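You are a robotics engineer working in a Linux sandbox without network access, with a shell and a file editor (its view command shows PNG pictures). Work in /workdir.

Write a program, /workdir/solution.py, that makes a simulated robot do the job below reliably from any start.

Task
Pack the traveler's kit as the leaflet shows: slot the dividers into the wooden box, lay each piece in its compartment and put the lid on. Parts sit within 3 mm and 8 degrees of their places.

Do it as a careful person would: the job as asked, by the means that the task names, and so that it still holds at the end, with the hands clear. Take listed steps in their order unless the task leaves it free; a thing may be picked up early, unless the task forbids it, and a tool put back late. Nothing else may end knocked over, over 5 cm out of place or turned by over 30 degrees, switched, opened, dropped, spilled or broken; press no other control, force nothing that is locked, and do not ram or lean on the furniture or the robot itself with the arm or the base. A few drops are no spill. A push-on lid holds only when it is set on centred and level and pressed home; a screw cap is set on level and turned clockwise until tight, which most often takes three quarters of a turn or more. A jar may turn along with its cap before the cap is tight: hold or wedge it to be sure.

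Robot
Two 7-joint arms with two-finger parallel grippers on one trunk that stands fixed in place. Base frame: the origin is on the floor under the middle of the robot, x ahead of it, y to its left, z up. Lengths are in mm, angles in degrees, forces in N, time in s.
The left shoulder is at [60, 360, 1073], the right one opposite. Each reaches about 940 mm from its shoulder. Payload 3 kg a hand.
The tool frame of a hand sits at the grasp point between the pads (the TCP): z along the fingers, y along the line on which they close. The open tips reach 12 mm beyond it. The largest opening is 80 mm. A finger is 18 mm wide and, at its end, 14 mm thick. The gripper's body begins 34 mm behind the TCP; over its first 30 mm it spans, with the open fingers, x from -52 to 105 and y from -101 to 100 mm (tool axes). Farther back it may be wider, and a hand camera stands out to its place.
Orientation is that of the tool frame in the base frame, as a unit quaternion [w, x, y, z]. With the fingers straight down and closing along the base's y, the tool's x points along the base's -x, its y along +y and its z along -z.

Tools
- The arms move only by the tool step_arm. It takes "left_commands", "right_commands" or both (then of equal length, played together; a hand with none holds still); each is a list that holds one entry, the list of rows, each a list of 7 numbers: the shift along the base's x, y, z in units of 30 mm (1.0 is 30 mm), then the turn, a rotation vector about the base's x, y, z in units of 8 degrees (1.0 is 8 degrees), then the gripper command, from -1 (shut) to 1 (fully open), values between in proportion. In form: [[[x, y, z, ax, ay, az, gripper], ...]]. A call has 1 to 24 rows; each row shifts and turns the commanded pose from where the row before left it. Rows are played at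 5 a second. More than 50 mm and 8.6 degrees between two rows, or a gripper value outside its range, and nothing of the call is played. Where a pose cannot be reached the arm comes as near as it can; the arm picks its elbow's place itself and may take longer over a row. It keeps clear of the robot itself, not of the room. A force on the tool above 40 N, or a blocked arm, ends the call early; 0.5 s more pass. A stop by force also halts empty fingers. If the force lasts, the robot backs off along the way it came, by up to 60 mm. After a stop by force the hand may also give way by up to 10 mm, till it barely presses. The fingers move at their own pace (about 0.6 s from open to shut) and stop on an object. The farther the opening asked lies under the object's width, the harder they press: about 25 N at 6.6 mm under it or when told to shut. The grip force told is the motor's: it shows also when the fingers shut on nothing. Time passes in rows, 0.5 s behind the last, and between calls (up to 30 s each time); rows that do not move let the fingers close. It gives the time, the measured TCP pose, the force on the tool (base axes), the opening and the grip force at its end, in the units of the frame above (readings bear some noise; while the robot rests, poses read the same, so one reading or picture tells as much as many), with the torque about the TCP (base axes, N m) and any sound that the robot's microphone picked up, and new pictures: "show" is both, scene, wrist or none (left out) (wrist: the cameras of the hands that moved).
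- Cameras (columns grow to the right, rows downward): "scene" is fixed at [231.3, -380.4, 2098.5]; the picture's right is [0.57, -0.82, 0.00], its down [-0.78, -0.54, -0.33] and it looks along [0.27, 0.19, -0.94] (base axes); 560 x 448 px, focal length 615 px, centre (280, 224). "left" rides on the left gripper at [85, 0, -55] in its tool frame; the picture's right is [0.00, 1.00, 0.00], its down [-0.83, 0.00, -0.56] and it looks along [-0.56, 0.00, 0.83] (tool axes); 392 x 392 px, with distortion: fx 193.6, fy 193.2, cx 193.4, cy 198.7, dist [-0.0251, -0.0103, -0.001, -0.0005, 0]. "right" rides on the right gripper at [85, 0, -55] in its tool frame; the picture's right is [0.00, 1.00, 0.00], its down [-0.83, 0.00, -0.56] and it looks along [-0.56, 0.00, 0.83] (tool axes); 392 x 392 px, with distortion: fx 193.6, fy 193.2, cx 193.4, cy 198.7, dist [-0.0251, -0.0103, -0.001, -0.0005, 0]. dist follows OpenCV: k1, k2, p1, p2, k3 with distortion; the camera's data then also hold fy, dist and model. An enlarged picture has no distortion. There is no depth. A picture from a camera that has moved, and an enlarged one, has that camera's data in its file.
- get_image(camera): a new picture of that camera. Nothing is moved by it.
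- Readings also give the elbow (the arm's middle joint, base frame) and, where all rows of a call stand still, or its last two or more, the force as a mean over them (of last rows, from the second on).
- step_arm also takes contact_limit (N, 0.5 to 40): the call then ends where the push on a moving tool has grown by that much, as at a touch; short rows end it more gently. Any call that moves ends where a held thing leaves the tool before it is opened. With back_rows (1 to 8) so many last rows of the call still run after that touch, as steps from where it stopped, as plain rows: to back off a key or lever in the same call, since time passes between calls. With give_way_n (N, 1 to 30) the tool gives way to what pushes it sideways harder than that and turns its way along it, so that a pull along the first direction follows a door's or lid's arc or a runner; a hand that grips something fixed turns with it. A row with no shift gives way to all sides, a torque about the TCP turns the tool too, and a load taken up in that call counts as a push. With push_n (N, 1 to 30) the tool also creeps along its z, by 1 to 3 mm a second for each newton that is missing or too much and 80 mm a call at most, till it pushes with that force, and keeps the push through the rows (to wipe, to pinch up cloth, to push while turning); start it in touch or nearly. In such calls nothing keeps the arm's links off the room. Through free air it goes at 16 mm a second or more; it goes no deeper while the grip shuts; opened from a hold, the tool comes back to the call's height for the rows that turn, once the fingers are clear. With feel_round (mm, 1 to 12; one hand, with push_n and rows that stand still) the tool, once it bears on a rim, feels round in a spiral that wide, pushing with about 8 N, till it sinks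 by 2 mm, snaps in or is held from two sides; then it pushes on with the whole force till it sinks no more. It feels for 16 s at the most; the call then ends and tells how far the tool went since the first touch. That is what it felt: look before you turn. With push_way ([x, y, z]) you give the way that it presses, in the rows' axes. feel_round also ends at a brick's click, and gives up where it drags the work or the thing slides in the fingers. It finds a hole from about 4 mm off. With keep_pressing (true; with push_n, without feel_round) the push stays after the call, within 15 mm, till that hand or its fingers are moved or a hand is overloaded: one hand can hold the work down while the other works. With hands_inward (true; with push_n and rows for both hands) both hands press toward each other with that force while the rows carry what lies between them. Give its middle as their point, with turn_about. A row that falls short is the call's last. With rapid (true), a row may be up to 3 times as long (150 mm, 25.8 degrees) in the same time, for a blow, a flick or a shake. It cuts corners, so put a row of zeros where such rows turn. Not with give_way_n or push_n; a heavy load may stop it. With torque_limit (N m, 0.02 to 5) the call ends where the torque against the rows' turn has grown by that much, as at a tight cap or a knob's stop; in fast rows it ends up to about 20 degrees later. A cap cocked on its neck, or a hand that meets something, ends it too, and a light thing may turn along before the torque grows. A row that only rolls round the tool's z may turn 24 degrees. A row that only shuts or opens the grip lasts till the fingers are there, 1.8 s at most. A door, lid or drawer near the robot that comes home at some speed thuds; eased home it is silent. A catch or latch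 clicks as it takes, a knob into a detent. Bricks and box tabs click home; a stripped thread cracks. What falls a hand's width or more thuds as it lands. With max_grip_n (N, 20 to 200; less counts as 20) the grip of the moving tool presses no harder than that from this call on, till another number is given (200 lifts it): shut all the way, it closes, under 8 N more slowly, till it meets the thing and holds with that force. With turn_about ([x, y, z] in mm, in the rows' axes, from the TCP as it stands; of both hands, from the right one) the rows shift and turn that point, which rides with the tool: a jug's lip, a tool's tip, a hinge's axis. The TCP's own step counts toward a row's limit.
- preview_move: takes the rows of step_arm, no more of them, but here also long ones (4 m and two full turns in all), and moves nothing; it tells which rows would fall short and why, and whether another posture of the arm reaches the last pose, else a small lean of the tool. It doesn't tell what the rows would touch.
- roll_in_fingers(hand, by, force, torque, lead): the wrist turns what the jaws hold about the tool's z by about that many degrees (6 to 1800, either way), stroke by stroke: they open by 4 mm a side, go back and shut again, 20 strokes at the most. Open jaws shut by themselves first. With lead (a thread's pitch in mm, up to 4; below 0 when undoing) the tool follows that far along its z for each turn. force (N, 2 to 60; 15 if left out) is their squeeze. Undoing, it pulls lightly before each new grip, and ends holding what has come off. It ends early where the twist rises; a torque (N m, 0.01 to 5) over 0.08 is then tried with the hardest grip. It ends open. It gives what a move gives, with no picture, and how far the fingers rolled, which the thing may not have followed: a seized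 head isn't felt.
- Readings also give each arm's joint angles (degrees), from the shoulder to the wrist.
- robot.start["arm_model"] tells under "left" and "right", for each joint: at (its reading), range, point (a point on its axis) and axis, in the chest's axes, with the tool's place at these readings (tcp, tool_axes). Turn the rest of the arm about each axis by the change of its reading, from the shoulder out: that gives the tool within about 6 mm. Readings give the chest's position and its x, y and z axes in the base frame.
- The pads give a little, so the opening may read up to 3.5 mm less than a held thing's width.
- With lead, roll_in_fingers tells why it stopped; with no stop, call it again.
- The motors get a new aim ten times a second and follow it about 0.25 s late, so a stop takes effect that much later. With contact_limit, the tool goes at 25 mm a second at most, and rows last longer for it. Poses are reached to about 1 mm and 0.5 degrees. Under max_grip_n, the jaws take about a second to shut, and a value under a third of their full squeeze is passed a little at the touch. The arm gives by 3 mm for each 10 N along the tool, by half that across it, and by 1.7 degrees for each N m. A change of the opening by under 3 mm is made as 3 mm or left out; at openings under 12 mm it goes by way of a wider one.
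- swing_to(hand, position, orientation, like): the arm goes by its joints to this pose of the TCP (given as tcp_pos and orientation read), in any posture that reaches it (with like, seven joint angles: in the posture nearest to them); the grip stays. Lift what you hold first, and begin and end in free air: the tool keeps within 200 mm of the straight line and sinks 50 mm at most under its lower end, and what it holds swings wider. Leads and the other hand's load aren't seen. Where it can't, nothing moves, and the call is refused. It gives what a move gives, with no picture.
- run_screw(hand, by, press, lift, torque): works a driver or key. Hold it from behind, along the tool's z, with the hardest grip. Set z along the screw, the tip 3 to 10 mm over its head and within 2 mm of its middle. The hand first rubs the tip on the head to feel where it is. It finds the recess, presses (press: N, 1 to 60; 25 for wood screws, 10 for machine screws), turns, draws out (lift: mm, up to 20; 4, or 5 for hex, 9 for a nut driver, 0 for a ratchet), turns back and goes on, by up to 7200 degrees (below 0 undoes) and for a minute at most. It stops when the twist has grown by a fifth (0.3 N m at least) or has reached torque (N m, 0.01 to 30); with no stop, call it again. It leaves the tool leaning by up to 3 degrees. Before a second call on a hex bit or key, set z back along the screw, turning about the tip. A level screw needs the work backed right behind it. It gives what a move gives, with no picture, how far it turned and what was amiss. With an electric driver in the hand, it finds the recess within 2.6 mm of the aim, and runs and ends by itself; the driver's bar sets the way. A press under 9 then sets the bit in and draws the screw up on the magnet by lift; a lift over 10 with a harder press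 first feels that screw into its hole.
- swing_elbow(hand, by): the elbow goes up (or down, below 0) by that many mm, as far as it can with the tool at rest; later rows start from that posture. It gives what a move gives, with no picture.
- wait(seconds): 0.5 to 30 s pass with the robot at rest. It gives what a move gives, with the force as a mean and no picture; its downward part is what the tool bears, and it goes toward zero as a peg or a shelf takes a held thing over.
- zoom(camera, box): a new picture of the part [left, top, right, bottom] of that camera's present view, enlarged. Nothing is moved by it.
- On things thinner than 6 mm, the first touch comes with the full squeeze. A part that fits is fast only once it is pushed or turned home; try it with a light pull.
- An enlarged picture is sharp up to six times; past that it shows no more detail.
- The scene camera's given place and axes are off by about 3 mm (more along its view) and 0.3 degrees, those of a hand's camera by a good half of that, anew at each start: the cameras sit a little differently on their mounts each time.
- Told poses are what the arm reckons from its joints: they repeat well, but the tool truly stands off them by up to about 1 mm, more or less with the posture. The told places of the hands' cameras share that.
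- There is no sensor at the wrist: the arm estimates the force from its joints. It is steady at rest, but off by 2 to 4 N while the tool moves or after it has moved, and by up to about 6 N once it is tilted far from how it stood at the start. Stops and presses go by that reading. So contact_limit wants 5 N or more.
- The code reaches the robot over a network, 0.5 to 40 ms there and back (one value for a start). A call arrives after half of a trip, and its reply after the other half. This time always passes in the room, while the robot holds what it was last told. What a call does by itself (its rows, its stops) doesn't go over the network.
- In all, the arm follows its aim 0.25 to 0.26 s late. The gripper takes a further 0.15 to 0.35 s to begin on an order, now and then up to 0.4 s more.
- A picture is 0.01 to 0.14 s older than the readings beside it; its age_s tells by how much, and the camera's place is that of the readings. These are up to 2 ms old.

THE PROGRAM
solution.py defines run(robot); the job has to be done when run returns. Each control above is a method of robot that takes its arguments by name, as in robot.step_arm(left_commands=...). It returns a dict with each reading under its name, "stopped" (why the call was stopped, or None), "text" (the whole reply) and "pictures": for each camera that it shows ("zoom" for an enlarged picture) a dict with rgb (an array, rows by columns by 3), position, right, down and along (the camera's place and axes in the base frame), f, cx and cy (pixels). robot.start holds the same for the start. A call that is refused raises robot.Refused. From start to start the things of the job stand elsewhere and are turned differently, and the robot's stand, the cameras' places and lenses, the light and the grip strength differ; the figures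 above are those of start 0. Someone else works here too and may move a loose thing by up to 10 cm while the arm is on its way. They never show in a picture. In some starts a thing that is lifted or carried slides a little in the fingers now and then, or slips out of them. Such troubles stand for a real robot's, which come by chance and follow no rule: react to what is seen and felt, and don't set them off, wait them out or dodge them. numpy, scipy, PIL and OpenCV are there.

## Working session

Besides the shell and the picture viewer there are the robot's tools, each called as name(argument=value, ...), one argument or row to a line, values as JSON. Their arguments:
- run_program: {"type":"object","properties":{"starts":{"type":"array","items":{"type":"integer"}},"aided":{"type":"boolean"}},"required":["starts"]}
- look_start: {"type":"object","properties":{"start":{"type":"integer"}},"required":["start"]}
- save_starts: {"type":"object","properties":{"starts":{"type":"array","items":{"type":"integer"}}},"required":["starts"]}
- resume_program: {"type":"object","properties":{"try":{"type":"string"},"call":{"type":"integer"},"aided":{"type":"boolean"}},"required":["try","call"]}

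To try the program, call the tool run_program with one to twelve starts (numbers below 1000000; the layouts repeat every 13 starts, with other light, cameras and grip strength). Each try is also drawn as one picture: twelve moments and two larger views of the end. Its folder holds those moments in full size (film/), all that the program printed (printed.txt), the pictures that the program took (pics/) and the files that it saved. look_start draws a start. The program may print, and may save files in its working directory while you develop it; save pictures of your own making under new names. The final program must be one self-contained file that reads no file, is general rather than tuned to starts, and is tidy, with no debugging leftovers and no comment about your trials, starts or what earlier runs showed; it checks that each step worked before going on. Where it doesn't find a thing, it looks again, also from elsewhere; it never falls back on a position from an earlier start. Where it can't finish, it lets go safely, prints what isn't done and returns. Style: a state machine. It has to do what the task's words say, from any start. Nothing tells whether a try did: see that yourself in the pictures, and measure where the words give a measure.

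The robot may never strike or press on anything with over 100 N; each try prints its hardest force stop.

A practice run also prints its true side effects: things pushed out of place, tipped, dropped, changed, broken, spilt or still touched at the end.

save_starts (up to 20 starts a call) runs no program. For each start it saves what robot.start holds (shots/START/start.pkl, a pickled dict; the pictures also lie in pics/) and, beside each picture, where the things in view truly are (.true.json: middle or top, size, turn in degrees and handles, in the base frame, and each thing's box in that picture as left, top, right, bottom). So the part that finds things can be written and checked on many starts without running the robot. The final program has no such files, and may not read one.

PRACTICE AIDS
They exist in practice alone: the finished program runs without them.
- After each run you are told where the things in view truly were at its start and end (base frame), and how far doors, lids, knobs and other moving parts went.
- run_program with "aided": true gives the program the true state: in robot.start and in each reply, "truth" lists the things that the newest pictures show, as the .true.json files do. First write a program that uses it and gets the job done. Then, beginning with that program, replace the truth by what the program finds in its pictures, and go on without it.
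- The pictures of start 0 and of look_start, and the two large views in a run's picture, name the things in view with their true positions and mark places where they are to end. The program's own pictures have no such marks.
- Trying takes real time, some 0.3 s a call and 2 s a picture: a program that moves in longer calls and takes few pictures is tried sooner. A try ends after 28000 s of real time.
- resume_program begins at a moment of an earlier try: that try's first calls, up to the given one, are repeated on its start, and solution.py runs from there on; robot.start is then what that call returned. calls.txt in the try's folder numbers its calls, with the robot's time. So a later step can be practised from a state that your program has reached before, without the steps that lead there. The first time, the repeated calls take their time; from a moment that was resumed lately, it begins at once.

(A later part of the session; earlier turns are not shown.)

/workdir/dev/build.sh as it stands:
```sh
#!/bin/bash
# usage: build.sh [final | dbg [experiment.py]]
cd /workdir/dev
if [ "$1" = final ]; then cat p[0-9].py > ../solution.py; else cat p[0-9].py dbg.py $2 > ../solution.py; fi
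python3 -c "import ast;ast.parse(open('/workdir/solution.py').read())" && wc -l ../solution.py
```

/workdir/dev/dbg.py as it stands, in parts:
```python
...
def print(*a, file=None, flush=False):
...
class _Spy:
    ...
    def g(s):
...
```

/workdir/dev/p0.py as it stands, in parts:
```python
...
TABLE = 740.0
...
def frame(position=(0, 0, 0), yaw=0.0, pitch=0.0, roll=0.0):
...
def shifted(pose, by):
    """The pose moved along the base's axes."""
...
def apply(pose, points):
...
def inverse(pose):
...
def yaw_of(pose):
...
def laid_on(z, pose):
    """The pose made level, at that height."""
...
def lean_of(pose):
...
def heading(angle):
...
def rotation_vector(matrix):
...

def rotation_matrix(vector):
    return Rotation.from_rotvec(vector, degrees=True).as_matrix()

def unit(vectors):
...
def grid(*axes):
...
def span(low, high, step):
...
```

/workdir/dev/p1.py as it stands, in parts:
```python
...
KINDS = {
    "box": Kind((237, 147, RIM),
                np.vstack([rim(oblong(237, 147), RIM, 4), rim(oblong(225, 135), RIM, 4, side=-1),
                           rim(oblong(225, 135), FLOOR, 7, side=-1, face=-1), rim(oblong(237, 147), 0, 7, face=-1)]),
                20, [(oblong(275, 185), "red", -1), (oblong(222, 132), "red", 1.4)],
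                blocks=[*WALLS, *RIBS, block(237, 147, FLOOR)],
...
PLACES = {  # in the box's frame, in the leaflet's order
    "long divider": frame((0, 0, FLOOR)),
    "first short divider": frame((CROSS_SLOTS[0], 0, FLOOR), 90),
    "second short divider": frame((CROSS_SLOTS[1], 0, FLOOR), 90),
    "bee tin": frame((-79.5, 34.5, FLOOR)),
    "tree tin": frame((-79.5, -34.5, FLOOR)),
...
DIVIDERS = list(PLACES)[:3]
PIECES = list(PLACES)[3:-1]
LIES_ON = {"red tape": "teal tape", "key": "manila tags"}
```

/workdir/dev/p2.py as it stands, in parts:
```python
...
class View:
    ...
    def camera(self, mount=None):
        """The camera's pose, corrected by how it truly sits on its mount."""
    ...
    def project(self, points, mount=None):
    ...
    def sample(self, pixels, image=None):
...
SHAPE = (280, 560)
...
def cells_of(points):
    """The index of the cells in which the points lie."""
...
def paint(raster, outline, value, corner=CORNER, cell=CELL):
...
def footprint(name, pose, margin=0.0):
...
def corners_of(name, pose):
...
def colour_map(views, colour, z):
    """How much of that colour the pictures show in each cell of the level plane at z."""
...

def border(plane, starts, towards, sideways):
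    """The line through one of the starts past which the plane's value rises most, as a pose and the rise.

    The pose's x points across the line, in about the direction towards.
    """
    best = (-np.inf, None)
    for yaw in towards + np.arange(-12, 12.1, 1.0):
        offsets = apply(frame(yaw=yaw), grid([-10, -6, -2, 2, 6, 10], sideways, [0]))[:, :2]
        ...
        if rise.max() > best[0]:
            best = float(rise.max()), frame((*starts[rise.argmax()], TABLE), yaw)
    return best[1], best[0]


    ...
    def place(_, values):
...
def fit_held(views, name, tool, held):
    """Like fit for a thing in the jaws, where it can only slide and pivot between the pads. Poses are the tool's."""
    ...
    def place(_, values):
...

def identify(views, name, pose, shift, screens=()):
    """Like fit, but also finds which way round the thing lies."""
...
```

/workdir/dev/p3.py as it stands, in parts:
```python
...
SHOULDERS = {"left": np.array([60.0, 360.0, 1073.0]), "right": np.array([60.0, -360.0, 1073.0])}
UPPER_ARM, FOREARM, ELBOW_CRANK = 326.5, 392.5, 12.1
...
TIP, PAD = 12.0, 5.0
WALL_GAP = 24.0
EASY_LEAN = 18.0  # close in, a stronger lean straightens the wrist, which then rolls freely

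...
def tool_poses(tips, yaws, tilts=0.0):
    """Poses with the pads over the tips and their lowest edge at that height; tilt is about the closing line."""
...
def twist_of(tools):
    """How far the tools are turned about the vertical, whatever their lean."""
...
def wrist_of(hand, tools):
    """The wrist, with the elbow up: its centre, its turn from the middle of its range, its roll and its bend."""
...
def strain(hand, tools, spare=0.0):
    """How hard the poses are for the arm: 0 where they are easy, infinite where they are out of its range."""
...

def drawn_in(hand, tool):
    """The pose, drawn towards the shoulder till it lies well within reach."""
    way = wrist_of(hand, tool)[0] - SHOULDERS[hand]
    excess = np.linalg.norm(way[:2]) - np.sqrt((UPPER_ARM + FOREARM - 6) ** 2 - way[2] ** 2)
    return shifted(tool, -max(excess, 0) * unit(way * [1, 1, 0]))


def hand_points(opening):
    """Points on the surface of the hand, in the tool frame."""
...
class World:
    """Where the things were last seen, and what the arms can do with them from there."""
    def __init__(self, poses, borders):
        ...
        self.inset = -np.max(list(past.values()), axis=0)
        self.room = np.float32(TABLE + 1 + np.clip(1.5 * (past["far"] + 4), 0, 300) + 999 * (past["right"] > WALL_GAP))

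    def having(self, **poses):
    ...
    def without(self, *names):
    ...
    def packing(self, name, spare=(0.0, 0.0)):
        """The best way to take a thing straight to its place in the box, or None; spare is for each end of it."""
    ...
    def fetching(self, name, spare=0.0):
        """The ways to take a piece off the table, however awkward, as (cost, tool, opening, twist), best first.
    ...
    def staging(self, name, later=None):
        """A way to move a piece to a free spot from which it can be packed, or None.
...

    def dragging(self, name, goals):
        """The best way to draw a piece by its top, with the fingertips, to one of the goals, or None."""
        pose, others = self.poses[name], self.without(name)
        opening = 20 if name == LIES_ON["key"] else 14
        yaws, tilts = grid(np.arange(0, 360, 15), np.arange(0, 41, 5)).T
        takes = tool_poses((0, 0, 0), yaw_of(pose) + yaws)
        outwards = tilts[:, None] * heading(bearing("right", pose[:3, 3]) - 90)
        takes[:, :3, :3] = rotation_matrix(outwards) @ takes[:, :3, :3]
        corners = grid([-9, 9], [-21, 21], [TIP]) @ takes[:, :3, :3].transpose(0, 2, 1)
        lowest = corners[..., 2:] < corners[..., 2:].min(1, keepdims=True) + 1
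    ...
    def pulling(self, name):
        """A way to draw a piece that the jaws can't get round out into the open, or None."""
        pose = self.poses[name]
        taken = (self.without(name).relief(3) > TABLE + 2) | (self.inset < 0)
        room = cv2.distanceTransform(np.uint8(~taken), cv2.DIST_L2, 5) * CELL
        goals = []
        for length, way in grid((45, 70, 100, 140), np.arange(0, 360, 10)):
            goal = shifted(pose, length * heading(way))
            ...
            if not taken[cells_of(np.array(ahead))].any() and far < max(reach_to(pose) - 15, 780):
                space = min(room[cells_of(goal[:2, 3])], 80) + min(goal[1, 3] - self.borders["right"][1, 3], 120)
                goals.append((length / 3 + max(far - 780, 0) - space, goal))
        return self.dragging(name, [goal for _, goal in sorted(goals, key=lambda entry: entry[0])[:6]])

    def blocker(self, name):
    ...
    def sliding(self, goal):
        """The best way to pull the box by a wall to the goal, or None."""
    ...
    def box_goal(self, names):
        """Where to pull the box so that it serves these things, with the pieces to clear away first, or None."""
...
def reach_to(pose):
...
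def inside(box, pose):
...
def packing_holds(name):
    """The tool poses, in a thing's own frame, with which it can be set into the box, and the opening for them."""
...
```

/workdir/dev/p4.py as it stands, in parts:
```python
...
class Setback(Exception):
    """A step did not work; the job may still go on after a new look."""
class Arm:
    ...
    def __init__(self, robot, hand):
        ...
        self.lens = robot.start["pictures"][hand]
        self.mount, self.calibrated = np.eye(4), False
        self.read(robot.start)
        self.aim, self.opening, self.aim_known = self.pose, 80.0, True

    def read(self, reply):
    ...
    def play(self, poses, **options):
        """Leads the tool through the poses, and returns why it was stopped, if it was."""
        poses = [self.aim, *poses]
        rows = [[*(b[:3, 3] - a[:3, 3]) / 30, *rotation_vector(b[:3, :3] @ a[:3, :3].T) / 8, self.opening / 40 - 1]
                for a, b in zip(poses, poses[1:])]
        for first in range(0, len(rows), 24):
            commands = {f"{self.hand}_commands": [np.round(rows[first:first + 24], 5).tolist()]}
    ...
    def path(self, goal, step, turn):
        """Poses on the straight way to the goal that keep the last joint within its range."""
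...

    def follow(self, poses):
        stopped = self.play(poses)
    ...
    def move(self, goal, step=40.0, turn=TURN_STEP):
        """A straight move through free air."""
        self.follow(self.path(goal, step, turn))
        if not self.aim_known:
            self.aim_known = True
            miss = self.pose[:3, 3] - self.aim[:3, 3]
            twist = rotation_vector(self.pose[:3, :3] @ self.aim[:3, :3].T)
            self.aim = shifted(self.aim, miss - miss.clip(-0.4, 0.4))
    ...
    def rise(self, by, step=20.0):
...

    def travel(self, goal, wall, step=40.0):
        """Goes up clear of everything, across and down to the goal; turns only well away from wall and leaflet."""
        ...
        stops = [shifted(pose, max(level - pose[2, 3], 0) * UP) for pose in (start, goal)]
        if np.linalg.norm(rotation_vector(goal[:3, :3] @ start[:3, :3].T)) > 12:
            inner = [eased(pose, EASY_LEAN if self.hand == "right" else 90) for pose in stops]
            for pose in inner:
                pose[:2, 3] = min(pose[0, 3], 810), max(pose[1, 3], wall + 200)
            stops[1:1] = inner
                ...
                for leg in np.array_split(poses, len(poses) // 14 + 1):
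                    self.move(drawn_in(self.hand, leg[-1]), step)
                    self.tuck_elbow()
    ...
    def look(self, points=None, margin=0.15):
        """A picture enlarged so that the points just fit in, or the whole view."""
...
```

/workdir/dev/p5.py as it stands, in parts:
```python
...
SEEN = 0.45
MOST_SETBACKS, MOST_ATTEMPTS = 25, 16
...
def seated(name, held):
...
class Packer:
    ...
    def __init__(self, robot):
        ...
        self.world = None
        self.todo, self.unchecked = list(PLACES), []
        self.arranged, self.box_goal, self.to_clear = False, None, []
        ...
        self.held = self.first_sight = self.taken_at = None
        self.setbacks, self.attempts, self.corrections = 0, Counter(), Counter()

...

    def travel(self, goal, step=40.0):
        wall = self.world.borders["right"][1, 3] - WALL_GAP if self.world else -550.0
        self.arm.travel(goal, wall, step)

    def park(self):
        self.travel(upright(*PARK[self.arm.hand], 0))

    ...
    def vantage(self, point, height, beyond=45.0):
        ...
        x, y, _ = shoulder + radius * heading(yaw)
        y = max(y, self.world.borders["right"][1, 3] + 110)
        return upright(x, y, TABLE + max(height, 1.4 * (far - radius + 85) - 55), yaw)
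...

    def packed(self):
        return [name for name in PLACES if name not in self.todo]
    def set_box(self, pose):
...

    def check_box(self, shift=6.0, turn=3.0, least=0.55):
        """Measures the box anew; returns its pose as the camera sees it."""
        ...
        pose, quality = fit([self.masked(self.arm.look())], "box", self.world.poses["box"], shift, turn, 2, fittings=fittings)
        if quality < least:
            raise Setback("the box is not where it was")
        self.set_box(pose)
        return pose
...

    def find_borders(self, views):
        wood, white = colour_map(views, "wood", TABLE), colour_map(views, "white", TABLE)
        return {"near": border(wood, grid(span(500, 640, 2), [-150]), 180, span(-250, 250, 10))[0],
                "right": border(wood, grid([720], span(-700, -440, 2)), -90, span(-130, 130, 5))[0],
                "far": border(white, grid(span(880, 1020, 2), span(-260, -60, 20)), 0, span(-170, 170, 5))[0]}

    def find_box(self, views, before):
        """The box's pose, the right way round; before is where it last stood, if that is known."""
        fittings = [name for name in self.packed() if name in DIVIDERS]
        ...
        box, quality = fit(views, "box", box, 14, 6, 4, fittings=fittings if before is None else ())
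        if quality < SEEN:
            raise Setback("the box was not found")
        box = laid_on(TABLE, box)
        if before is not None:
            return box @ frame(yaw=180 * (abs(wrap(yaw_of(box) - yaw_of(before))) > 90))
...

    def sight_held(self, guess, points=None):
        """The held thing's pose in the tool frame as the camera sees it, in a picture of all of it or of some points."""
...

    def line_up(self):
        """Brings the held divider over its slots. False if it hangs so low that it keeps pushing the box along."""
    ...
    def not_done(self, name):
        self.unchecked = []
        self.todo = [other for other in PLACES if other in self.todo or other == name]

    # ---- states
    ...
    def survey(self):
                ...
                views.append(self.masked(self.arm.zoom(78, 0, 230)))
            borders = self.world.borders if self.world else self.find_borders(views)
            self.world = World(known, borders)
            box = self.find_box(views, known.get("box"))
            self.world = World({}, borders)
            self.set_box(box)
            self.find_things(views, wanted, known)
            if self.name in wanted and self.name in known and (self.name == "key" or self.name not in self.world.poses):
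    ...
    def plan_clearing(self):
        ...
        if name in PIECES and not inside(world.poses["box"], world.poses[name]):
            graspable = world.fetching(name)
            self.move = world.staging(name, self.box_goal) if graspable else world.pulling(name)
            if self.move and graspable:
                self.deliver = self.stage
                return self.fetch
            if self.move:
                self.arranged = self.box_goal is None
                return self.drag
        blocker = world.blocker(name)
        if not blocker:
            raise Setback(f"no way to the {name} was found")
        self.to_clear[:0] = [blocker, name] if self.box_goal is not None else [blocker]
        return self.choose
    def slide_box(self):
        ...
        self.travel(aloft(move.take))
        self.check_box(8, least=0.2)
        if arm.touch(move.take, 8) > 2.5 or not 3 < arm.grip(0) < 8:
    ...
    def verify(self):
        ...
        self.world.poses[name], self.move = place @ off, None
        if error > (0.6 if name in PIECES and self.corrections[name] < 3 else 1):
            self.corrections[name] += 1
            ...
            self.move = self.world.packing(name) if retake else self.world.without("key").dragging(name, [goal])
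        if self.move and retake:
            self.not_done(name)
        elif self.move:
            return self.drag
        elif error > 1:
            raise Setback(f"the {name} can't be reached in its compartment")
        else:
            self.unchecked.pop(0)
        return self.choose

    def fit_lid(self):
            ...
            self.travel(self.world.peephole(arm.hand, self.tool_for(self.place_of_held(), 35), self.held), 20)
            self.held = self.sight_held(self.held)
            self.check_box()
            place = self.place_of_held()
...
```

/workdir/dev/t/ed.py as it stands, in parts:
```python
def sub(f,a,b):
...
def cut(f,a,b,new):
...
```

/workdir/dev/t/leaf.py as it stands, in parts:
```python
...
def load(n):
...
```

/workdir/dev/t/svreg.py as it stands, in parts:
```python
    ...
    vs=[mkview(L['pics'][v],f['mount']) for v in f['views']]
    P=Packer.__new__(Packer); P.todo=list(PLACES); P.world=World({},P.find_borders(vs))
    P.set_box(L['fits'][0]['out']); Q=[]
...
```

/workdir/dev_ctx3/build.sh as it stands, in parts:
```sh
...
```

```bash
cd /workdir && cp -r dev dev_ctx5 && python3 - <<'EOF'
exec(open('/workdir/dev/t/ed.py').read())
# wall
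sub('p3.py','WALL_GAP = 24.0\n','WALL_GAP = 20.0  # between the table and the wall on its right\n')
sub('p3.py','''        self.room = np.float32(TABLE + 1 + np.clip(1.5 * (past["far"] + 4), 0, 300) + 999 * (past["right"] > WALL_GAP))
''','''        self.wall = borders["right"][1, 3] - WALL_GAP
        self.room = np.float32(TABLE + 1 + np.clip(1.5 * (past["far"] + 4), 0, 300) + 999 * (past["right"] > WALL_GAP - 5))
''')
sub('p3.py','''def drawn_in(hand, tool):
    """The pose, drawn towards the shoulder till it lies well within reach."""
    way = wrist_of(hand, tool)[0] - SHOULDERS[hand]
    excess = np.linalg.norm(way[:2]) - np.sqrt((UPPER_ARM + FOREARM - 6) ** 2 - way[2] ** 2)
    return shifted(tool, -max(excess, 0) * unit(way * [1, 1, 0]))


''','')
sub('p4.py','''        self.mount, self.calibrated = np.eye(4), False
''','''        self.mount, self.calibrated = np.eye(4), False
        self.wall = -np.inf  # the y of the wall on the right, once it has been seen
''')
sub('p4.py','''        poses = [self.aim, *poses]
        rows = [[*(b[:3, 3] - a[:3, 3]) / 30, *rotation_vector(b[:3, :3] @ a[:3, :3].T) / 8, self.opening / 40 - 1]
                for a, b in zip(poses, poses[1:])]
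''','''        rows = []
        for a, b in zip([self.aim, *poses], poses):
            shift = b[:3, 3] - a[:3, 3]
            parts = int(np.linalg.norm(shift) / 49) + 1
            rows += [[*shift / 30 / parts, *turn_from(a, b) / 8 / parts, self.opening / 40 - 1]] * parts
''')
sub('p4.py','''    def follow(self, poses):''','''    def in_bounds(self, tool):
        """The pose, drawn in till it lies well within reach and clear of the wall."""
        way = wrist_of(self.hand, tool)[0] - SHOULDERS[self.hand]
        excess = np.linalg.norm(way[:2]) - np.sqrt((UPPER_ARM + FOREARM - 6) ** 2 - way[2] ** 2)
        tool = shifted(tool, -max(excess, 0) * unit(way * [1, 1, 0]))
        return shifted(tool, (0, max(self.wall + 4 - apply(tool, hand_points(80))[:, 1].min(), 0), 0))

    def follow(self, poses):''')
sub('p4.py','''        """A straight move through free air."""
        self.follow(self.path(goal, step, turn))
''','''        """A move through free air, straight unless a turn on the way would swing the hand out of bounds."""
        poses = self.path(goal, step, turn)
        if np.linalg.norm(turn_from(self.aim, goal)) > 5:
            poses[:-1] = map(self.in_bounds, poses[:-1])
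        self.follow(poses)
''')
sub('p4.py','twist = rotation_vector(self.pose[:3, :3] @ self.aim[:3, :3].T)','twist = turn_from(self.aim, self.pose)')
sub('p4.py','def travel(self, goal, wall, step=40.0):','def travel(self, goal, step=40.0):')
sub('p4.py','if np.linalg.norm(rotation_vector(goal[:3, :3] @ start[:3, :3].T)) > 12:','if np.linalg.norm(turn_from(start, goal)) > 12:')
sub('p4.py','max(pose[1, 3], wall + 200)','max(pose[1, 3], self.wall + 200)')
sub('p4.py','self.move(drawn_in(self.hand, leg[-1]), step)','self.move(self.in_bounds(leg[-1]), step)')
sub('p0.py','''def rotation_matrix(vector):''','''def turn_from(start, end):
    """The rotation vector, in the base's axes, that leads from one pose to the other."""
    return rotation_vector(end[:3, :3] @ start[:3, :3].T)


def rotation_matrix(vector):''')
sub('p5.py','''    def travel(self, goal, step=40.0):
        wall = self.world.borders["right"][1, 3] - WALL_GAP if self.world else -550.0
        self.arm.travel(goal, wall, step)

''','')
s=open('/workdir/dev/p5.py').read().replace('self.travel(','self.arm.travel('); open('/workdir/dev/p5.py','w').write(s)
sub('p5.py','''            borders = self.world.borders if self.world else self.find_borders(views)
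            self.world = World(known, borders)
            box = self.find_box(views, known.get("box"))
            self.world = World({}, borders)
            self.set_box(box)
''','''            if not known:
                self.find_borders(views)
            box = self.find_box(views, known.get("box"))
            if not known:  # more exactly, now that the camera's mount is known
                self.find_borders(views)
            self.world.poses = {}
            self.set_box(box)
''')
sub('p5.py','''    def find_borders(self, views):
        wood, white = colour_map(views, "wood", TABLE), colour_map(views, "white", TABLE)
        return {"near": border(wood, grid(span(500, 640, 2), [-150]), 180, span(-250, 250, 10))[0],
                "right": border(wood, grid([720], span(-700, -440, 2)), -90, span(-130, 130, 5))[0],
                "far": border(white, grid(span(880, 1020, 2), span(-260, -60, 20)), 0, span(-170, 170, 5))[0]}
''','''    def find_borders(self, views):
        """Finds the table's wooden trim, in front and at the wall, and the foot of the leaflet."""
        wood, white = colour_map(views, "wood", TABLE), colour_map(views, "white", TABLE)
        self.world = World({}, {"near": border(wood, grid(span(500, 640, 2), [-150]), 180, span(-250, 250, 10)),
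                                "right": border(wood, grid([720], span(-700, -440, 2)), -90, span(-130, 130, 5)),
                                "far": border(white, grid(span(880, 1020, 2), span(-260, -60, 20)), 0, span(-170, 170, 5))})
        self.right.wall = self.world.wall
''')
sub('p2.py','''    """The line through one of the starts past which the plane's value rises most, as a pose and the rise.

    The pose's x points across the line, in about the direction towards.
    """''','''    """The line through one of the starts past which the plane's value rises most.

    It is given as a pose whose x points across the line, in about the direction towards.
    """''')
sub('p2.py','''            best = float(rise.max()), frame((*starts[rise.argmax()], TABLE), yaw)
    return best[1], best[0]
''','''            best = float(rise.max()), frame((*starts[rise.argmax()], TABLE), yaw)
    return best[1]
''')
sub('p5.py','y = max(y, self.world.borders["right"][1, 3] + 110)','y = max(y, self.world.wall + 130)')
sub('p3.py','min(goal[1, 3] - self.borders["right"][1, 3], 120)','min(goal[1, 3] - self.wall, 140)')
EOF
sed -i 's/P.world=World({},P.find_borders(vs))/P.right=type("A",(),{})(); P.find_borders(vs)/; s/np.round(P.world.borders\[.near.\]\[:2,3\]))/[(k,round(b[:2,3][int(k=="right")]),round(yaw_of(b))) for k,b in P.world.borders.items()])/; s/,. ..join(Q),bad/,bad/' dev/t/svreg.py; OMP_NUM_THREADS=1 python3 dev/t/svreg.py 020 022 023 2>&1 | cut -c1-150
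```

```text
020_start0 4s ['bee tin 4'] [('near', 552, 180), ('right', -532, -90), ('far', 936, -1)]
020_start10 5s [] [('near', 550, 180), ('right', -578, -90), ('far', 946, 1)]
020_start11 4s [] [('near', 550, 180), ('right', -530, -90), ('far', 962, 0)]
020_start12 4s [] [('near', 550, 180), ('right', -530, -90), ('far', 958, 1)]
020_start2 5s [] [('near', 552, 180), ('right', -530, -90), ('far', 940, -3)]
020_start5 5s [] [('near', 552, 180), ('right', -528, -90), ('far', 940, 3)]
020_start6 4s [] [('near', 552, 180), ('right', -530, -90), ('far', 964, 0)]
020_start7 4s [] [('near', 550, 180), ('right', -528, -90), ('far', 948, 0)]
022_start14 4s [] [('near', 550, 180), ('right', -528, -90), ('far', 964, 0)]
022_start16 5s [] [('near', 550, 180), ('right', -526, -90), ('far', 950, 0)]
022_start17 5s [] [('near', 550, 180), ('right', -630, -90), ('far', 952, -1)]
022_start19 5s [] [('near', 550, 180), ('right', -528, -90), ('far', 964, 0)]
022_start20 4s [] [('near', 550, 180), ('right', -530, -90), ('far', 948, 0)]
022_start21 4s [] [('near', 552, 180), ('right', -530, -90), ('far', 946, 0)]
022_start22 4s [] [('near', 550, 180), ('right', -530, -90), ('far', 962, 0)]
022_start24 4s ['stamp box 4'] [('near', 550, 180), ('right', -532, -90), ('far', 962, -1)]
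023_start17 5s [] [('near', 550, 180), ('right', -626, -92), ('far', 952, -1)]
023_start19 5s [] [('near', 550, 180), ('right', -530, -90), ('far', 964, 0)]
023_start21 5s [] [('near', 550, 180), ('right', -530, -90), ('far', 944, 0)]
023_start22 5s [] [('near', 550, 180), ('right', -530, -90), ('far', 962, 0)]
023_start24 5s ['bee tin 5'] [('near', 548, 180), ('right', -532, -90), ('far', 960, -1)]
023_start27 5s [] [('near', 550, 180), ('right', -528, -90), ('far', 962, 0)]
023_start29 5s [] [('near', 550, 180), ('right', -530, -90), ('far', 950, 1)]
023_start33 4s [] [('near', 550, 180), ('right', -528, -90), ('far', 950, 0)]
```

```bash
cd /workdir && python3 - <<'EOF'
exec(open('/workdir/dev/t/ed.py').read())
sub('p2.py','''def border(plane, starts, towards, sideways):
    """The line through one of the starts past which the plane's value rises most.

    It is given as a pose whose x points across the line, in about the direction towards.
    """
    best = (-np.inf, None)
    for yaw in towards + np.arange(-12, 12.1, 1.0):''','''def border(plane, starts, yaws, sideways):
    """The line through one of the starts past which the plane's value rises most.

    It is given as a pose whose x points across the line, at one of the yaws.
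    """
    best = (-np.inf, None)
    for yaw in yaws:''')
cut('p5.py','''        self.world = World({}, {"near"''','''        self.right.wall = self.world.wall''','''        near = border(wood, grid(span(500, 640, 2), [-150]), span(168, 192, 1), span(-250, 250, 10))
        right = border(wood, grid([720], span(-700, -440, 2)), [yaw_of(near) + 90], span(-130, 130, 5))
        far = border(white, grid(span(880, 1020, 2), span(-260, -60, 20)), span(-12, 12, 1), span(-170, 170, 5))
        self.world = World({}, {"near": near, "right": right, "far": far})
''')
# seal comparison
sub('p2.py','''def identify(views, name, pose, shift, screens=()):''','''def seal_relief(view, pose, radius):
    """The lines pressed into a tin's seal, as seen from straight above and nearly free of the lighting."""
    steps = span(-radius, radius, 0.2)
    tones = view.sample(view.project(apply(pose, grid(steps, steps, [15])))).reshape(len(steps), -1, 3)
    slope = np.sqrt((cv2.Sobel(tones, -1, 1, 0) ** 2 + cv2.Sobel(tones, -1, 0, 1) ** 2).sum(-1))
    slope /= slope + cv2.GaussianBlur(slope, (0, 0), 15) + 1e-6
    return cv2.GaussianBlur(slope, (0, 0), 1.2) - cv2.GaussianBlur(slope, (0, 0), 6)


def seal_slip(first, second):
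    """By how much a held tin has turned between two sightings, each a view and the tin's pose in the tool frame."""
    def relief(view, held, turn, radius):
        return seal_relief(view, view.tool @ held @ frame(yaw=turn), radius)

    now, turns = relief(*second, 0, 16), np.arange(-15, 16)
    likeness = [cv2.matchTemplate(now, relief(*first, -turn, 13), cv2.TM_CCOEFF_NORMED).max() for turn in turns]
    return turns[np.argmax(likeness)] if max(likeness) > 0.18 else 0


def identify(views, name, pose, shift, screens=()):''')
cut('p5.py','''    def sight_held(self, guess, points=None):''','''    def line_up(self):''','''    def sight_held(self, guess):
        """A view of the held thing, and its pose in the tool frame as seen there."""
        arm, name = self.arm, self.name
        view = arm.look(corners_of(name, arm.pose @ guess), 0.2)
        seen, quality = fit_held([view], name, arm.pose, guess)
        self.require(name, quality + 0.1, "seen in the fingers")
        return view, seen

    def follow_piece(self):
        """Takes note if the held piece has slid. Its depth is seen with a steady error, so only a change counts."""
        sight = self.sight_held(self.first_sight[1])
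        slip = sight[1] @ inverse(self.first_sight[1])
        if np.linalg.norm(slip[:3, 3]) > 1.5 or abs(rotation_vector(slip[:3, :3])[1]) > 3:
            self.held = seated(self.name, slip @ self.held)
        if "tin" in self.name and abs(seal_slip(self.first_sight, sight)) > 3:
            raise Setback(f"the {self.name} has turned in the fingers")

    def follow_divider(self):
        """Finds the held divider's end right under the camera. Takes note where it is; returns how far it has sunk."""
        arm, (length, _, height), sunk = self.arm, KINDS[self.name].size, 0.0
        end = np.array([np.sign(self.held[0, 0]) * length / 2, 0, height])
        for window in (16, 7):
            view = arm.look(apply(arm.pose @ self.held, end + grid([-window, window], [0], [0])), 0.2)
            seen, quality = fit_held([view], self.name, arm.pose, self.held)
            if quality > SEEN - 0.1:
                along, _, sunk = apply(seen, end) - apply(self.held, end)
                self.held = shifted(self.held, (along, 0, 0))
        return sunk

''')
sub('p5.py','self.held = self.sight_held(self.held)\n','self.held = self.sight_held(self.held)[1]\n')
sub('p5.py','''    def packed(self):''','''    def require(self, name, quality, claim="where it was"):
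        """Insists that a fit bears the claim out; each time it did not, a little less will do."""
        if quality < SEEN - 0.06 * min(self.doubts[name], 3):
            self.doubts[name] += 1
            raise Setback(f"the {name} is not {claim}")

    def packed(self):''')
sub('p5.py','self.setbacks, self.attempts, self.corrections = 0, Counter(), Counter()','''self.setbacks, self.attempts, self.corrections, self.doubts = 0, Counter(), Counter(), Counter()''')
sub('p5.py','''        if quality < least:
            raise Setback("the box is not where it was")
''','''        self.require("box", quality + leniency)
''')
sub('p5.py','def check_box(self, shift=6.0, turn=3.0, least=0.55):','def check_box(self, shift=6.0, turn=3.0, leniency=-0.1):')
sub('p5.py','self.check_box(8, least=0.2)','self.check_box(8, leniency=0.25)')
sub('p5.py','''        if quality < SEEN:
            raise Setback(f"the {name} is not where it was")
        self.world.poses[name] = pose
''','''        self.require(name, quality)
        self.world.poses[name] = pose
''')
sub('p5.py','''        if quality < SEEN:
            raise Setback(f"the {name} is not where it was")
        arm.opening = move.opening
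''','''        self.require(name, quality + 0.1)
        arm.opening = move.opening
''')
# dragging with the key on top
sub('p3.py','''        opening = 20 if name == LIES_ON["key"] else 14
        yaws, tilts = grid(np.arange(0, 360, 15), np.arange(0, 41, 5)).T
''','''        astride = name == LIES_ON["key"] and inside(self.poses["box"], pose)  # the fingers may have to pass the key
        opening, others = 20 if astride or "tin" in name else 14, self.without(name, *["key"] * astride)
        yaws, tilts = grid(np.arange(0, 360, 180 if astride else 15), np.arange(0, 41, 5)).T
''')
sub('p3.py','''        pose, others = self.poses[name], self.without(name)
        astride''','''        pose = self.poses[name]
        astride''')
cut('p5.py','''        if error > (0.6 if name in PIECES''','''        if self.move and retake:''','''        exacting = name in PIECES and self.corrections[name] < 3
        if error > ((0.8 if name in self.passed else 0.6) if exacting else 1):
            self.corrections[name] += 1
            if self.corrections[name] > MOST_ATTEMPTS / 2:
                return self.finish
            turn = yaw_of(off) * (1 if "tape" in name else -1 if "tin" in name else 0)  # a tin follows a turn only in part
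            self.move = self.world.packing(name) if retake else self.world.dragging(name, [place @ frame(yaw=turn)])
''')
sub('p5.py','''        elif self.move:
            return self.drag
''','''        elif self.move:
            self.unchecked += [top for top in self.packed() if LIES_ON.get(top) == name]
            return self.drag
''')
sub('p5.py','''            self.unchecked.pop(0)
''','''            self.passed.add(self.unchecked.pop(0))
''')
sub('p5.py','self.todo, self.unchecked = list(PLACES), []','self.todo, self.unchecked, self.passed = list(PLACES), [], set()')
sub('p5.py','''        self.unchecked = []
        self.todo = [other''','''        self.unchecked = []
        self.passed.discard(name)
        self.todo = [other''')
sub('p5.py','''            graspable = world.fetching(name)
            self.move = world.staging(name, self.box_goal) if graspable else world.pulling(name)
            if self.move and graspable:
                self.deliver = self.stage
                return self.fetch
            if self.move:
                self.arranged = self.box_goal is None
                return self.drag
''','''            self.move = world.staging(name, self.box_goal)
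            if self.move:
                self.deliver = self.stage
                return self.fetch
            self.move = world.pulling(name)
            if self.move:
                self.arranged = self.box_goal is None
                return self.drag
''')
EOF
cat > dev/t/simplan.py <<'EOF'
# runs the real state machine with teleporting actions, noise and random shoves
exec(open('/workdir/dev/t/plan.py').read().split("\nif __name__")[0])
class Sim(Packer):
    def __init__(s,w,rng,shove):
        s.world=w; s.rng=rng; s.log=[]; s.shove=shove
        s.todo,s.unchecked,s.passed=list(PLACES),[],set(); s.arranged,s.box_goal,s.to_clear=False,None,[]
        s.name=s.move=s.deliver=s.held=None; s.setbacks,s.attempts,s.corrections,s.doubts=0,Counter(),Counter(),Counter()
        s.arm=type('A',(),dict(calibrated=True))(); s.true={n:p.copy() for n,p in w.poses.items()}
    def use(s,h): pass
    def noisy(s,n): s.world.poses[n]=s.true[n]@frame((*s.rng.normal(0,.7,2),0),s.rng.normal(0,.3))
    def inspect(s,n): s.noisy(n)
    def do_shove(s,n):
        for _ in range(300):
            p=shifted(s.true[n],s.rng.uniform(50,100)*heading(s.rng.uniform(0,360)))@frame(yaw=s.rng.uniform(-15,15))
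            others=s.world.without(n,*(s.packed() if n=='box' else []))
            m=np.zeros(SHAPE,np.uint8); paint(m,footprint(n,p,8),1); m=m>0
            if (others.relief(0)[m]<TABLE+2).all() and (s.world.inset[m]>0).all() and p[1,3]>s.world.wall+55 and reach_to(p)<900:
                s.true[n]=p; s.log.append(f'SHOVE {n[:5]}->{p[:2,3].round()}'); return True
    def fetch(s):
        if s.shove and s.name==s.shove[0]:
            n=s.shove[1]; s.shove=None
            if s.do_shove(n): return s.survey
        return s.deliver
    def survey(s):
        for n in s.true:
            if n not in s.packed(): s.noisy(n)
        s.set_box(s.world.poses['box']); s.arranged=False; return s.choose
    def stage(s):
        m,n=s.move,s.name; tw=s.world.fetching(n)[0][3]
        s.true[n]=s.world.poses[n]=laid_on(740,m.leave@inverse(m.take)@s.world.poses[n]@frame(yaw=tw)); s.log.append(f'stage {n[:4]} t{lean_of(m.take):.0f}'); return s.choose
    def drag(s):
        m,n=s.move,s.name; s.true[n]=s.world.poses[n]=m.leave@inverse(m.take)@s.world.poses[n]; s.log.append(f'PULL {n[:4]} t{lean_of(m.take):.0f}'); return s.choose
    def slide_box(s):
        if not s.world.sliding(s.box_goal): raise Setback('no way to box')
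        s.log.append('slide'); s.true['box']=s.box_goal@frame((*s.rng.normal(0,1.5,2),0),s.rng.normal(0,.5)); s.set_box(s.true['box']); s.box_goal=None; return s.choose
    def lay(s): s.todo.remove(s.name); s.set_box(s.world.poses['box']); return s.choose
    level=fit_lid=lay
    def recover(s):
        s.setbacks+=1; return s.survey if s.setbacks<4 else None
    def finish(s): return None
def trial(k):
    rng=np.random.default_rng(k); w=world(k%13); w.borders['right'][1,3]+=rng.choice([-2,0,2,2,4]); w=World(w.poses,w.borders)
    n=rng.choice(PIECES[:-1]); shove=None if k<13 else (n,n) if rng.random()<.75 else (rng.choice(DIVIDERS),'box')
    P=Sim(w,rng,shove); st=P.survey; t0=time.time()
    while st:
        try: st=st()
        except Setback as e: P.log.append('!!'+str(e)); st=P.recover
    return P,time.time()-t0
if __name__=='__main__':
    for k in eval(sys.argv[1]):
        P,t=trial(k); print(k,k%13,'FAIL '+P.todo[0] if P.todo else 'ok','%.0fs'%t,'; '.join(P.log),flush=True)
EOF
(OMP_NUM_THREADS=1 timeout 560 python3 dev/t/simplan.py 'range(0,13,2)' > /tmp/pa.txt 2>&1 & OMP_NUM_THREADS=1 timeout 560 python3 dev/t/simplan.py 'range(1,13,2)' > /tmp/pb.txt 2>&1; wait; cat /tmp/pa.txt /tmp/pb.txt | cut -c1-260)
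```

```text
0 0 ok 4s slide; stage mani t0
2 2 ok 4s stage bee  t0; slide; stage tree t0
4 4 ok 2s stage bee  t15; stage stam t0
6 6 ok 5s slide; stage bee  t15; stage red  t33
8 8 ok 5s slide; stage bee  t0; stage stam t0; stage mani t33; stage red  t6
10 10 ok 5s stage stam t0; slide; stage bee  t21; stage mani t6
12 12 ok 4s slide; stage bee  t18; stage red  t33
1 1 ok 12s slide; stage bee  t18; stage teal t39; stage key t15
3 3 ok 5s slide; stage bee  t27; stage teal t36
5 5 ok 1s stage bee  t15; stage tree t0; stage stam t18
7 7 FAIL bee tin 45s slide; PULL bee  t0; PULL bee  t0; PULL bee  t0; PULL bee  t0; PULL bee  t0; PULL bee  t0; PULL bee  t0; PULL bee  t0; PULL bee  t0; PULL bee  t0; PULL bee  t0; PULL bee  t0; PULL bee  t0; PULL bee  t0; PULL bee  t0; PULL bee  t0
9 9 ok 3s slide; stage bee  t36; PULL mani t25; stage mani t0
11 11 ok 3s slide; stage tree t0; stage mani t15; stage key t0
```

```bash
cd /workdir && cat dev/t/pv.py | head -30; cat > /tmp/q.py <<'EOF'
import sys; sys.argv=['x']
exec(open('/workdir/dev/t/simplan.py').read().split("\nif __name__=='__main__':\n    for k")[0])
class S2(Sim):
    def drag(s):
        pickle.dump((s.world.poses,s.world.borders),open('/tmp/w.pkl','wb')); 
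        w=s.world; n=s.name; f=w.fetching(n); print(n,w.poses[n][:2,3],w.wall,len(f),[(round(c,1),round(twist_of(t)),round(lean_of(t))) for c,t,_,_ in f[:5]]); print({k:(p[:2,3].round().tolist(),round(yaw_of(p))) for k,p in w.poses.items()}); return None
Sim=S2
trial(7)
EOF
OMP_NUM_THREADS=1 python3 /tmp/q.py
```

```text
exec(open('/workdir/dev/t/plan.py').read().split("\nif __name__")[0])
def pic(w,tools=(),lab=''):
    sc=0.9; im=np.full((440,760,3),255,np.uint8)
    P=lambda p:(int((240-p[1])*sc),int((1010-p[0])*sc))
    for r in (797,850): cv2.circle(im,P((60,-360)),int(r*sc),(200,200,255),1)
    for b in w.borders.values(): cv2.line(im,P(apply(b,(0,-600,0))),P(apply(b,(0,600,0))),(150,150,150))
    for n,p in w.poses.items():
        cv2.polylines(im,[np.array([P(q) for q in footprint(n,p)])],True,(0,0,0),1)
        if 'rest' not in n and 'div' not in n: cv2.putText(im,n[:4],P(p[:3,3]+[-4,14,0]),0,.4,(0,120,0))
    for t,o in tools:
        for q in apply(t,hand_points(o)):
            if q[2]<800: cv2.circle(im,P(q),1,(255,0,0) if q[2]<770 else (255,180,180),-1)
    cv2.putText(im,lab,(5,25),0,.8,(0,0,0),2); return im
bee tin [ 588.05088771 -448.36511604] -546.0 120 [(np.float64(0.0), -54, 0), (np.float64(0.0), -64, 0), (np.float64(0.0), -44, 0), (np.float64(0.0), 136, 0), (np.float64(0.2), -74, 0)]
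{'box': ([782.0, -128.0], -90), 'lid': ([791.0, 138.0], -83), 'divider rest': ([609.0, 136.0], -95), 'key rest': ([597.0, -65.0], -65), 'long divider': ([782.0, -128.0], -90), 'bee tin': ([588.0, -448.0], 6), 'tree tin': ([696.0, -288.0], 170), 'teal tape': ([872.0, -306.0], 47), 'stamp box': ([664.0, -154.0], 18), 'pink tickets': ([615.0, -364.0], 23), 'manila tags': ([720.0, -384.0], -167), 'red tape': ([933.0, -459.0], -34), 'key': ([598.0, -67.0], -65), 'first short divider': ([782.0, -84.0], 0), 'second short divider': ([782.0, -152.0], 0)}
```

```bash
cd /workdir && cat > /tmp/q.py <<'EOF'
exec(open('/workdir/dev/t/pv.py').read().split("\nif __name")[0])
w=World(*pickle.load(open('/tmp/w.pkl','rb'))); n='bee tin'
print(strain('right',w.place(n)@packing_holds(n)[0]))
calls=[]
_p=World.packing
def pk(s,name,spare=(0,0)):
    r=_p(s,name,spare); calls.append((s.poses[name][:2,3].round().tolist(),round(yaw_of(s.poses[name])),bool(r))); return r
World.packing=pk
print(w.staging(n)); print(len(calls),calls[:40])
cv2.imwrite('/workdir/view/a.png',pic(w))
EOF
OMP_NUM_THREADS=1 python3 /tmp/q.py
```

```text
[inf inf inf inf]
None
252 [([630.0, -450.0], 7, False), ([630.0, -450.0], -8, False), ([630.0, -450.0], -23, False), ([630.0, -450.0], -53, False), ([650.0, -460.0], -9, False), ([650.0, -460.0], -24, False), ([650.0, -460.0], -54, False), ([760.0, -460.0], -8, False), ([760.0, -460.0], -23, False), ([760.0, -460.0], -53, False), ([780.0, -460.0], -7, False), ([780.0, -460.0], -22, False), ([780.0, -460.0], -52, False), ([620.0, -240.0], 28, False), ([620.0, -240.0], 13, False), ([620.0, -240.0], 43, False), ([620.0, -240.0], 58, False), ([800.0, -450.0], 9, False), ([800.0, -450.0], -6, False), ([800.0, -450.0], -21, False), ([800.0, -450.0], -51, False), ([620.0, -470.0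], -11, False), ([620.0, -470.0], -26, False), ([620.0, -470.0], -56, False), ([740.0, -460.0], -8, False), ([740.0, -460.0], -23, False), ([740.0, -460.0], -53, False), ([820.0, -450.0], 9, False), ([820.0, -450.0], -6, False), ([820.0, -450.0], -21, False), ([820.0, -450.0], -51, False), ([820.0, -430.0], 10, False), ([820.0, -430.0], -5, False), ([820.0, -430.0], 25, False), ([820.0, -430.0], 40, False), ([820.0, -410.0], 12, False), ([820.0, -410.0], -3, False), ([820.0, -410.0], 27, False), ([820.0, -410.0], 42, False), ([820.0, -370.0], 15, False)]
```

View /workdir/view/a.png

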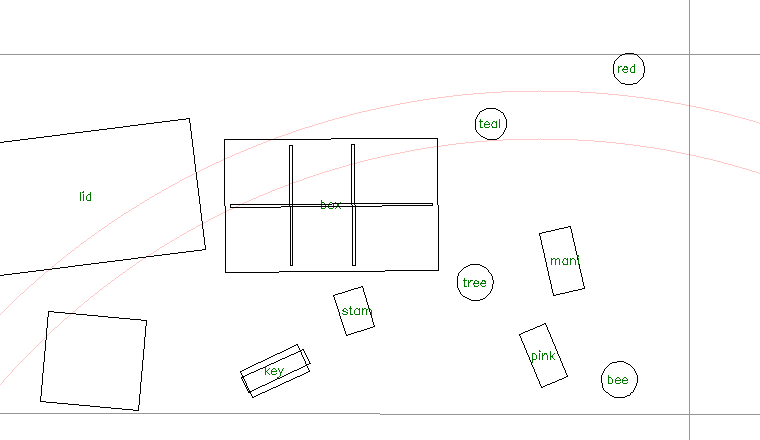

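```bash
cd /workdir && cat > /tmp/q.py <<'EOF'
exec(open('/workdir/dev/t/pv.py').read().split("\nif __name")[0])
P,B=pickle.load(open('/tmp/w.pkl','rb')); n='red tape'
for edge in (-526,-528,-530,-532):
  for dy in (-2,0,2):
    B['right'][1,3]=edge; Q=dict(P); Q[n]=shifted(P[n],(0,dy,0)); w=World(Q,B).without(*[o for o in PIECES if o!=n])
    f=w.fetching(n); p=w.pulling(n)
    print(edge,dy,len(f),[(round(float(c),1),round(twist_of(t)),round(lean_of(t))) for c,t,_,_ in f[:3]], p and (round(twist_of(p.take)),round(lean_of(p.take)),p.leave[:2,3].round()))
EOF
OMP_NUM_THREADS=1 python3 /tmp/q.py
```

```text
-526 -2 0 [] None
-526 0 0 [] None
-526 2 0 [] None
-528 -2 0 [] None
-528 0 0 [] None
-528 2 0 [] None
-530 -2 0 [] None
-530 0 0 [] None
-530 2 5 [(5.5, 156, 39), (5.8, 156, 42), (5.9, 156, 39)] None
-532 -2 0 [] None
-532 0 5 [(5.5, 156, 39), (5.8, 156, 42), (5.9, 156, 39)] None
-532 2 10 [(5.4, 156, 36), (5.5, 156, 39), (5.7, 156, 36)] None
```

```bash
cd /workdir && python3 - <<'EOF'
exec(open('/workdir/dev/t/ed.py').read())
cut('p3.py','''    def dragging(self, name, goals):''','''        takes = tool_poses((0, 0, 0), yaw_of(pose) + yaws)''','''    def dragging(self, name, goals, finger=0):
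        """The best way to draw a piece by its top, with the fingertips, to one of the goals, or None.

        With finger 1 or -1 only that one presses on it, and the hand stays off to the side.
        """
        pose = self.poses[name]
        astride = name == LIES_ON["key"] and inside(self.poses["box"], pose)  # the fingers may have to pass the key
        others = self.without(name, *["key"] * astride)
        opening = 60 if finger else 20 if astride or "tin" in name else 14
        tips = finger * (opening / 2 + np.array([0, 14])) if finger else (-21, 21)
        yaws, tilts = grid(np.arange(0, 360, 180 if astride else 15), np.arange(0, 41, 5)).T
''')
sub('p3.py','corners = grid([-9, 9], [-21, 21], [TIP])','corners = grid([-9, 9], tips, [TIP])')
sub('p3.py','''        return self.dragging(name, [goal for _, goal in sorted(goals, key=lambda entry: entry[0])[:6]])
''','''        goals = [goal for _, goal in sorted(goals, key=lambda entry: entry[0])[:6]]
        return self.dragging(name, goals) or self.dragging(name, goals, 1) or self.dragging(name, goals, -1)
''')
sub('p5.py','''            self.move = world.pulling(name)
''','''            self.move = world.pulling(name) if not world.fetching(name) or self.doubts["way"] else None
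''')
sub('p5.py','''        if not blocker:
            raise Setback''','''        if not blocker:
            self.doubts["way"] += 1
            raise Setback''')
EOF
OMP_NUM_THREADS=1 python3 /tmp/q.py
```

```text
-526 -2 0 [] None
-526 0 0 [] None
-526 2 0 [] None
-528 -2 0 [] None
-528 0 0 [] None
-528 2 0 [] None
-530 -2 0 [] None
-530 0 0 [] None
-530 2 5 [(5.5, 156, 39), (5.8, 156, 42), (5.9, 156, 39)] None
-532 -2 0 [] None
-532 0 5 [(5.5, 156, 39), (5.8, 156, 42), (5.9, 156, 39)] None
-532 2 10 [(5.4, 156, 36), (5.5, 156, 39), (5.7, 156, 36)] None
```

```bash
cd /workdir && cat > /tmp/q2.py <<'EOF'
exec(open('/workdir/dev/t/pv.py').read().split("\nif __name")[0])
P,B=pickle.load(open('/tmp/w.pkl','rb')); n='red tape'
B['right'][1,3]=-526; w=World(P,B).without(*[o for o in PIECES if o!=n])
_d=World.dragging
def dr(s,name,goals,finger=0):
    print('goals',[g[:2,3].round().tolist() for g in goals],finger); return _d(s,name,goals,finger)
World.dragging=dr
_e=World.effort
def ef(s,hand,tools,opening,spare=0):
    c=_e(s,hand,tools,opening,spare); print(' effort',len(tools),np.isfinite(strain(hand,tools)).sum(),np.isfinite(c).sum()); return c
World.effort=ef
print(w.pulling(n), w.borders['far'][:2,3], w.inset[cells_of(P[n][:3,3])])
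EOF
OMP_NUM_THREADS=1 python3 /tmp/q2.py
```

```text
goals [[847.0, -409.0], [826.0, -369.0], [812.0, -389.0], [843.0, -352.0], [857.0, -395.0], [802.0, -411.0]] 0
 effort 216 25 5
 effort 5 5 0
 effort 5 0 0
 effort 5 5 0
 effort 5 5 5
 effort 5 2 0
 effort 5 5 0
 effort 5 5 0
 effort 5 4 1
 effort 5 5 0
 effort 5 0 0
 effort 5 1 0
 effort 5 5 0
goals [[847.0, -409.0], [826.0, -369.0], [812.0, -389.0], [843.0, -352.0], [857.0, -395.0], [802.0, -411.0]] 1
 effort 216 37 5
 effort 5 5 1
 effort 5 3 0
 effort 5 4 1
 effort 5 5 1
 effort 5 3 0
 effort 5 5 2
 effort 5 5 1
 effort 5 4 1
 effort 5 5 1
 effort 5 3 0
 effort 5 3 0
 effort 5 5 2
goals [[847.0, -409.0], [826.0, -369.0], [812.0, -389.0], [843.0, -352.0], [857.0, -395.0], [802.0, -411.0]] -1
 effort 216 50 2
 effort 2 2 1
 effort 2 2 0
 effort 2 2 1
 effort 2 2 0
 effort 2 2 0
 effort 2 2 0
 effort 2 2 1
 effort 2 2 1
 effort 2 2 1
 effort 2 2 0
 effort 2 2 0
 effort 2 2 1
None [ 950. -160.] 16.0
```

```bash
cd /workdir && python3 - <<'EOF'
exec(open('/workdir/dev/t/ed.py').read())
sub('p3.py','''                goals.append((length / 3 + max(far - 780, 0) - space, goal))
        goals = [goal for _, goal in sorted(goals, key=lambda entry: entry[0])[:6]]
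''','''                ranked.append((length / 3 + max(far - 780, 0) - space, length, goal))
        ranked.sort(key=lambda entry: entry[0])
        goals = [goal for i, (_, length, goal) in enumerate(ranked) if sum(e[1] == length for e in ranked[:i]) < 3]
''')
sub('p3.py','''        goals = []
        for length, way in grid((45, 70, 100, 140)''','''        ranked = []
        for length, way in grid((30, 45, 70, 100, 140)''')
EOF
OMP_NUM_THREADS=1 python3 /tmp/q.py
(OMP_NUM_THREADS=1 timeout 500 python3 dev/t/simplan.py '[7,*range(14,90,2)]' > /tmp/pa.txt 2>&1 & OMP_NUM_THREADS=1 timeout 500 python3 dev/t/simplan.py 'range(13,91,2)' > /tmp/pb.txt 2>&1; wait; cat /tmp/pa.txt /tmp/pb.txt | wc -l;  cat /tmp/pa.txt /tmp/pb.txt | grep -E 'FAIL|!!|PULL|Error' | cut -c1-260)
```

```text
-526 -2 0 [] (-169, 30, array([ 877., -384.]))
-526 0 0 [] (-169, 30, array([ 877., -382.]))
-526 2 0 [] (-19, 35, array([ 911., -429.]))
-528 -2 0 [] (-169, 30, array([ 877., -384.]))
-528 0 0 [] (-19, 35, array([ 911., -431.]))
-528 2 0 [] (-19, 35, array([ 911., -429.]))
-530 -2 0 [] (-19, 35, array([ 911., -433.]))
-530 0 0 [] (-19, 35, array([ 911., -431.]))
-530 2 5 [(5.5, 156, 39), (5.8, 156, 42), (5.9, 156, 39)] (-19, 35, array([ 911., -429.]))
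-532 -2 0 [] (-19, 35, array([ 911., -433.]))
-532 0 5 [(5.5, 156, 39), (5.8, 156, 42), (5.9, 156, 39)] (-19, 35, array([ 911., -431.]))
-532 2 10 [(5.4, 156, 36), (5.5, 156, 39), (5.7, 156, 36)] (-19, 35, array([ 911., -429.]))
78
7 7 ok 5s slide; stage bee  t0; stage teal t12; PULL red  t35; stage red  t27
14 1 ok 18s slide; stage bee  t18; !!no way to the teal tape was found; !!no way to the teal tape was found; slide; PULL teal t40; stage teal t27; stage stam t0; SHOVE manil->[ 877. -356.]; stage mani t15
20 7 ok 5s slide; stage bee  t0; SHOVE tree ->[ 637. -288.]; stage teal t9; PULL red  t35; stage red  t27
22 9 ok 3s slide; stage bee  t36; SHOVE teal ->[ 622. -251.]; PULL mani t25; stage mani t0
40 1 ok 11s slide; stage bee  t18; PULL teal t40; PULL teal t30; stage teal t21; stage stam t0; SHOVE manil->[ 724. -408.]
46 7 ok 5s slide; stage teal t9; PULL red  t35; SHOVE red t->[ 855. -455.]; stage red  t6
48 9 ok 3s slide; stage bee  t27; SHOVE teal ->[ 616. -336.]; PULL mani t25
58 6 ok 13s slide; SHOVE box->[ 812. -156.]; slide; stage bee  t15; stage stam t0; PULL red  t40; stage red  t27
66 1 ok 11s slide; stage bee  t18; PULL teal t40; stage teal t21; stage stam t0; SHOVE red t->[ 609. -332.]
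72 7 ok 5s slide; stage bee  t0; stage teal t12; SHOVE manil->[ 652. -331.]; PULL red  t35; stage red  t27
74 9 ok 3s slide; stage bee  t27; PULL mani t25; SHOVE red t->[ 779. -389.]
84 6 ok 15s slide; SHOVE box->[ 766. -180.]; slide; stage bee  t15; stage stam t0; !!no way to the red tape was found; slide; stage red  t36
19 6 ok 17s slide; SHOVE box->[ 800. -124.]; slide; stage bee  t15; stage stam t0; stage mani t0; PULL red  t35; stage red  t21; stage key t12
27 1 ok 12s slide; stage bee  t18; PULL teal t40; PULL teal t30; stage teal t18; stage stam t0; SHOVE pink ->[ 615. -342.]
33 7 ok 5s slide; stage bee  t0; stage teal t12; SHOVE stamp->[ 615. -221.]; PULL red  t35; stage red  t21
35 9 ok 3s slide; stage bee  t30; SHOVE teal ->[ 661. -286.]; PULL mani t25
45 6 ok 9s slide; stage bee  t15; SHOVE pink ->[ 616. -275.]; slide; PULL red  t40; stage red  t27
53 1 ok 10s slide; SHOVE bee t->[ 857. -296.]; stage bee  t6; PULL teal t40; PULL teal t30; stage teal t18
59 7 ok 8s slide; SHOVE box->[ 822. -163.]; slide; stage teal t12; PULL red  t35; stage red  t21
61 9 ok 6s slide; SHOVE box->[ 807. -116.]; slide; stage bee  t30; PULL mani t25; stage mani t0; stage key t15
79 1 ok 10s slide; stage bee  t18; PULL teal t35; stage teal t27; stage stam t0; SHOVE red t->[ 628. -164.]
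85 7 ok 8s slide; SHOVE bee t->[ 663. -454.]; slide; stage bee  t0; stage teal t12; PULL red  t35; stage red  t24
87 9 ok 6s slide; SHOVE box->[ 765. -168.]; slide; stage bee  t36; PULL mani t25
```

```bash
cd /workdir && dev/build.sh dbg && python3 -c "
exec(open('solution.py').read())
print(_src)"; rm -f log.txt
```

```text
2072 ../solution.py
```

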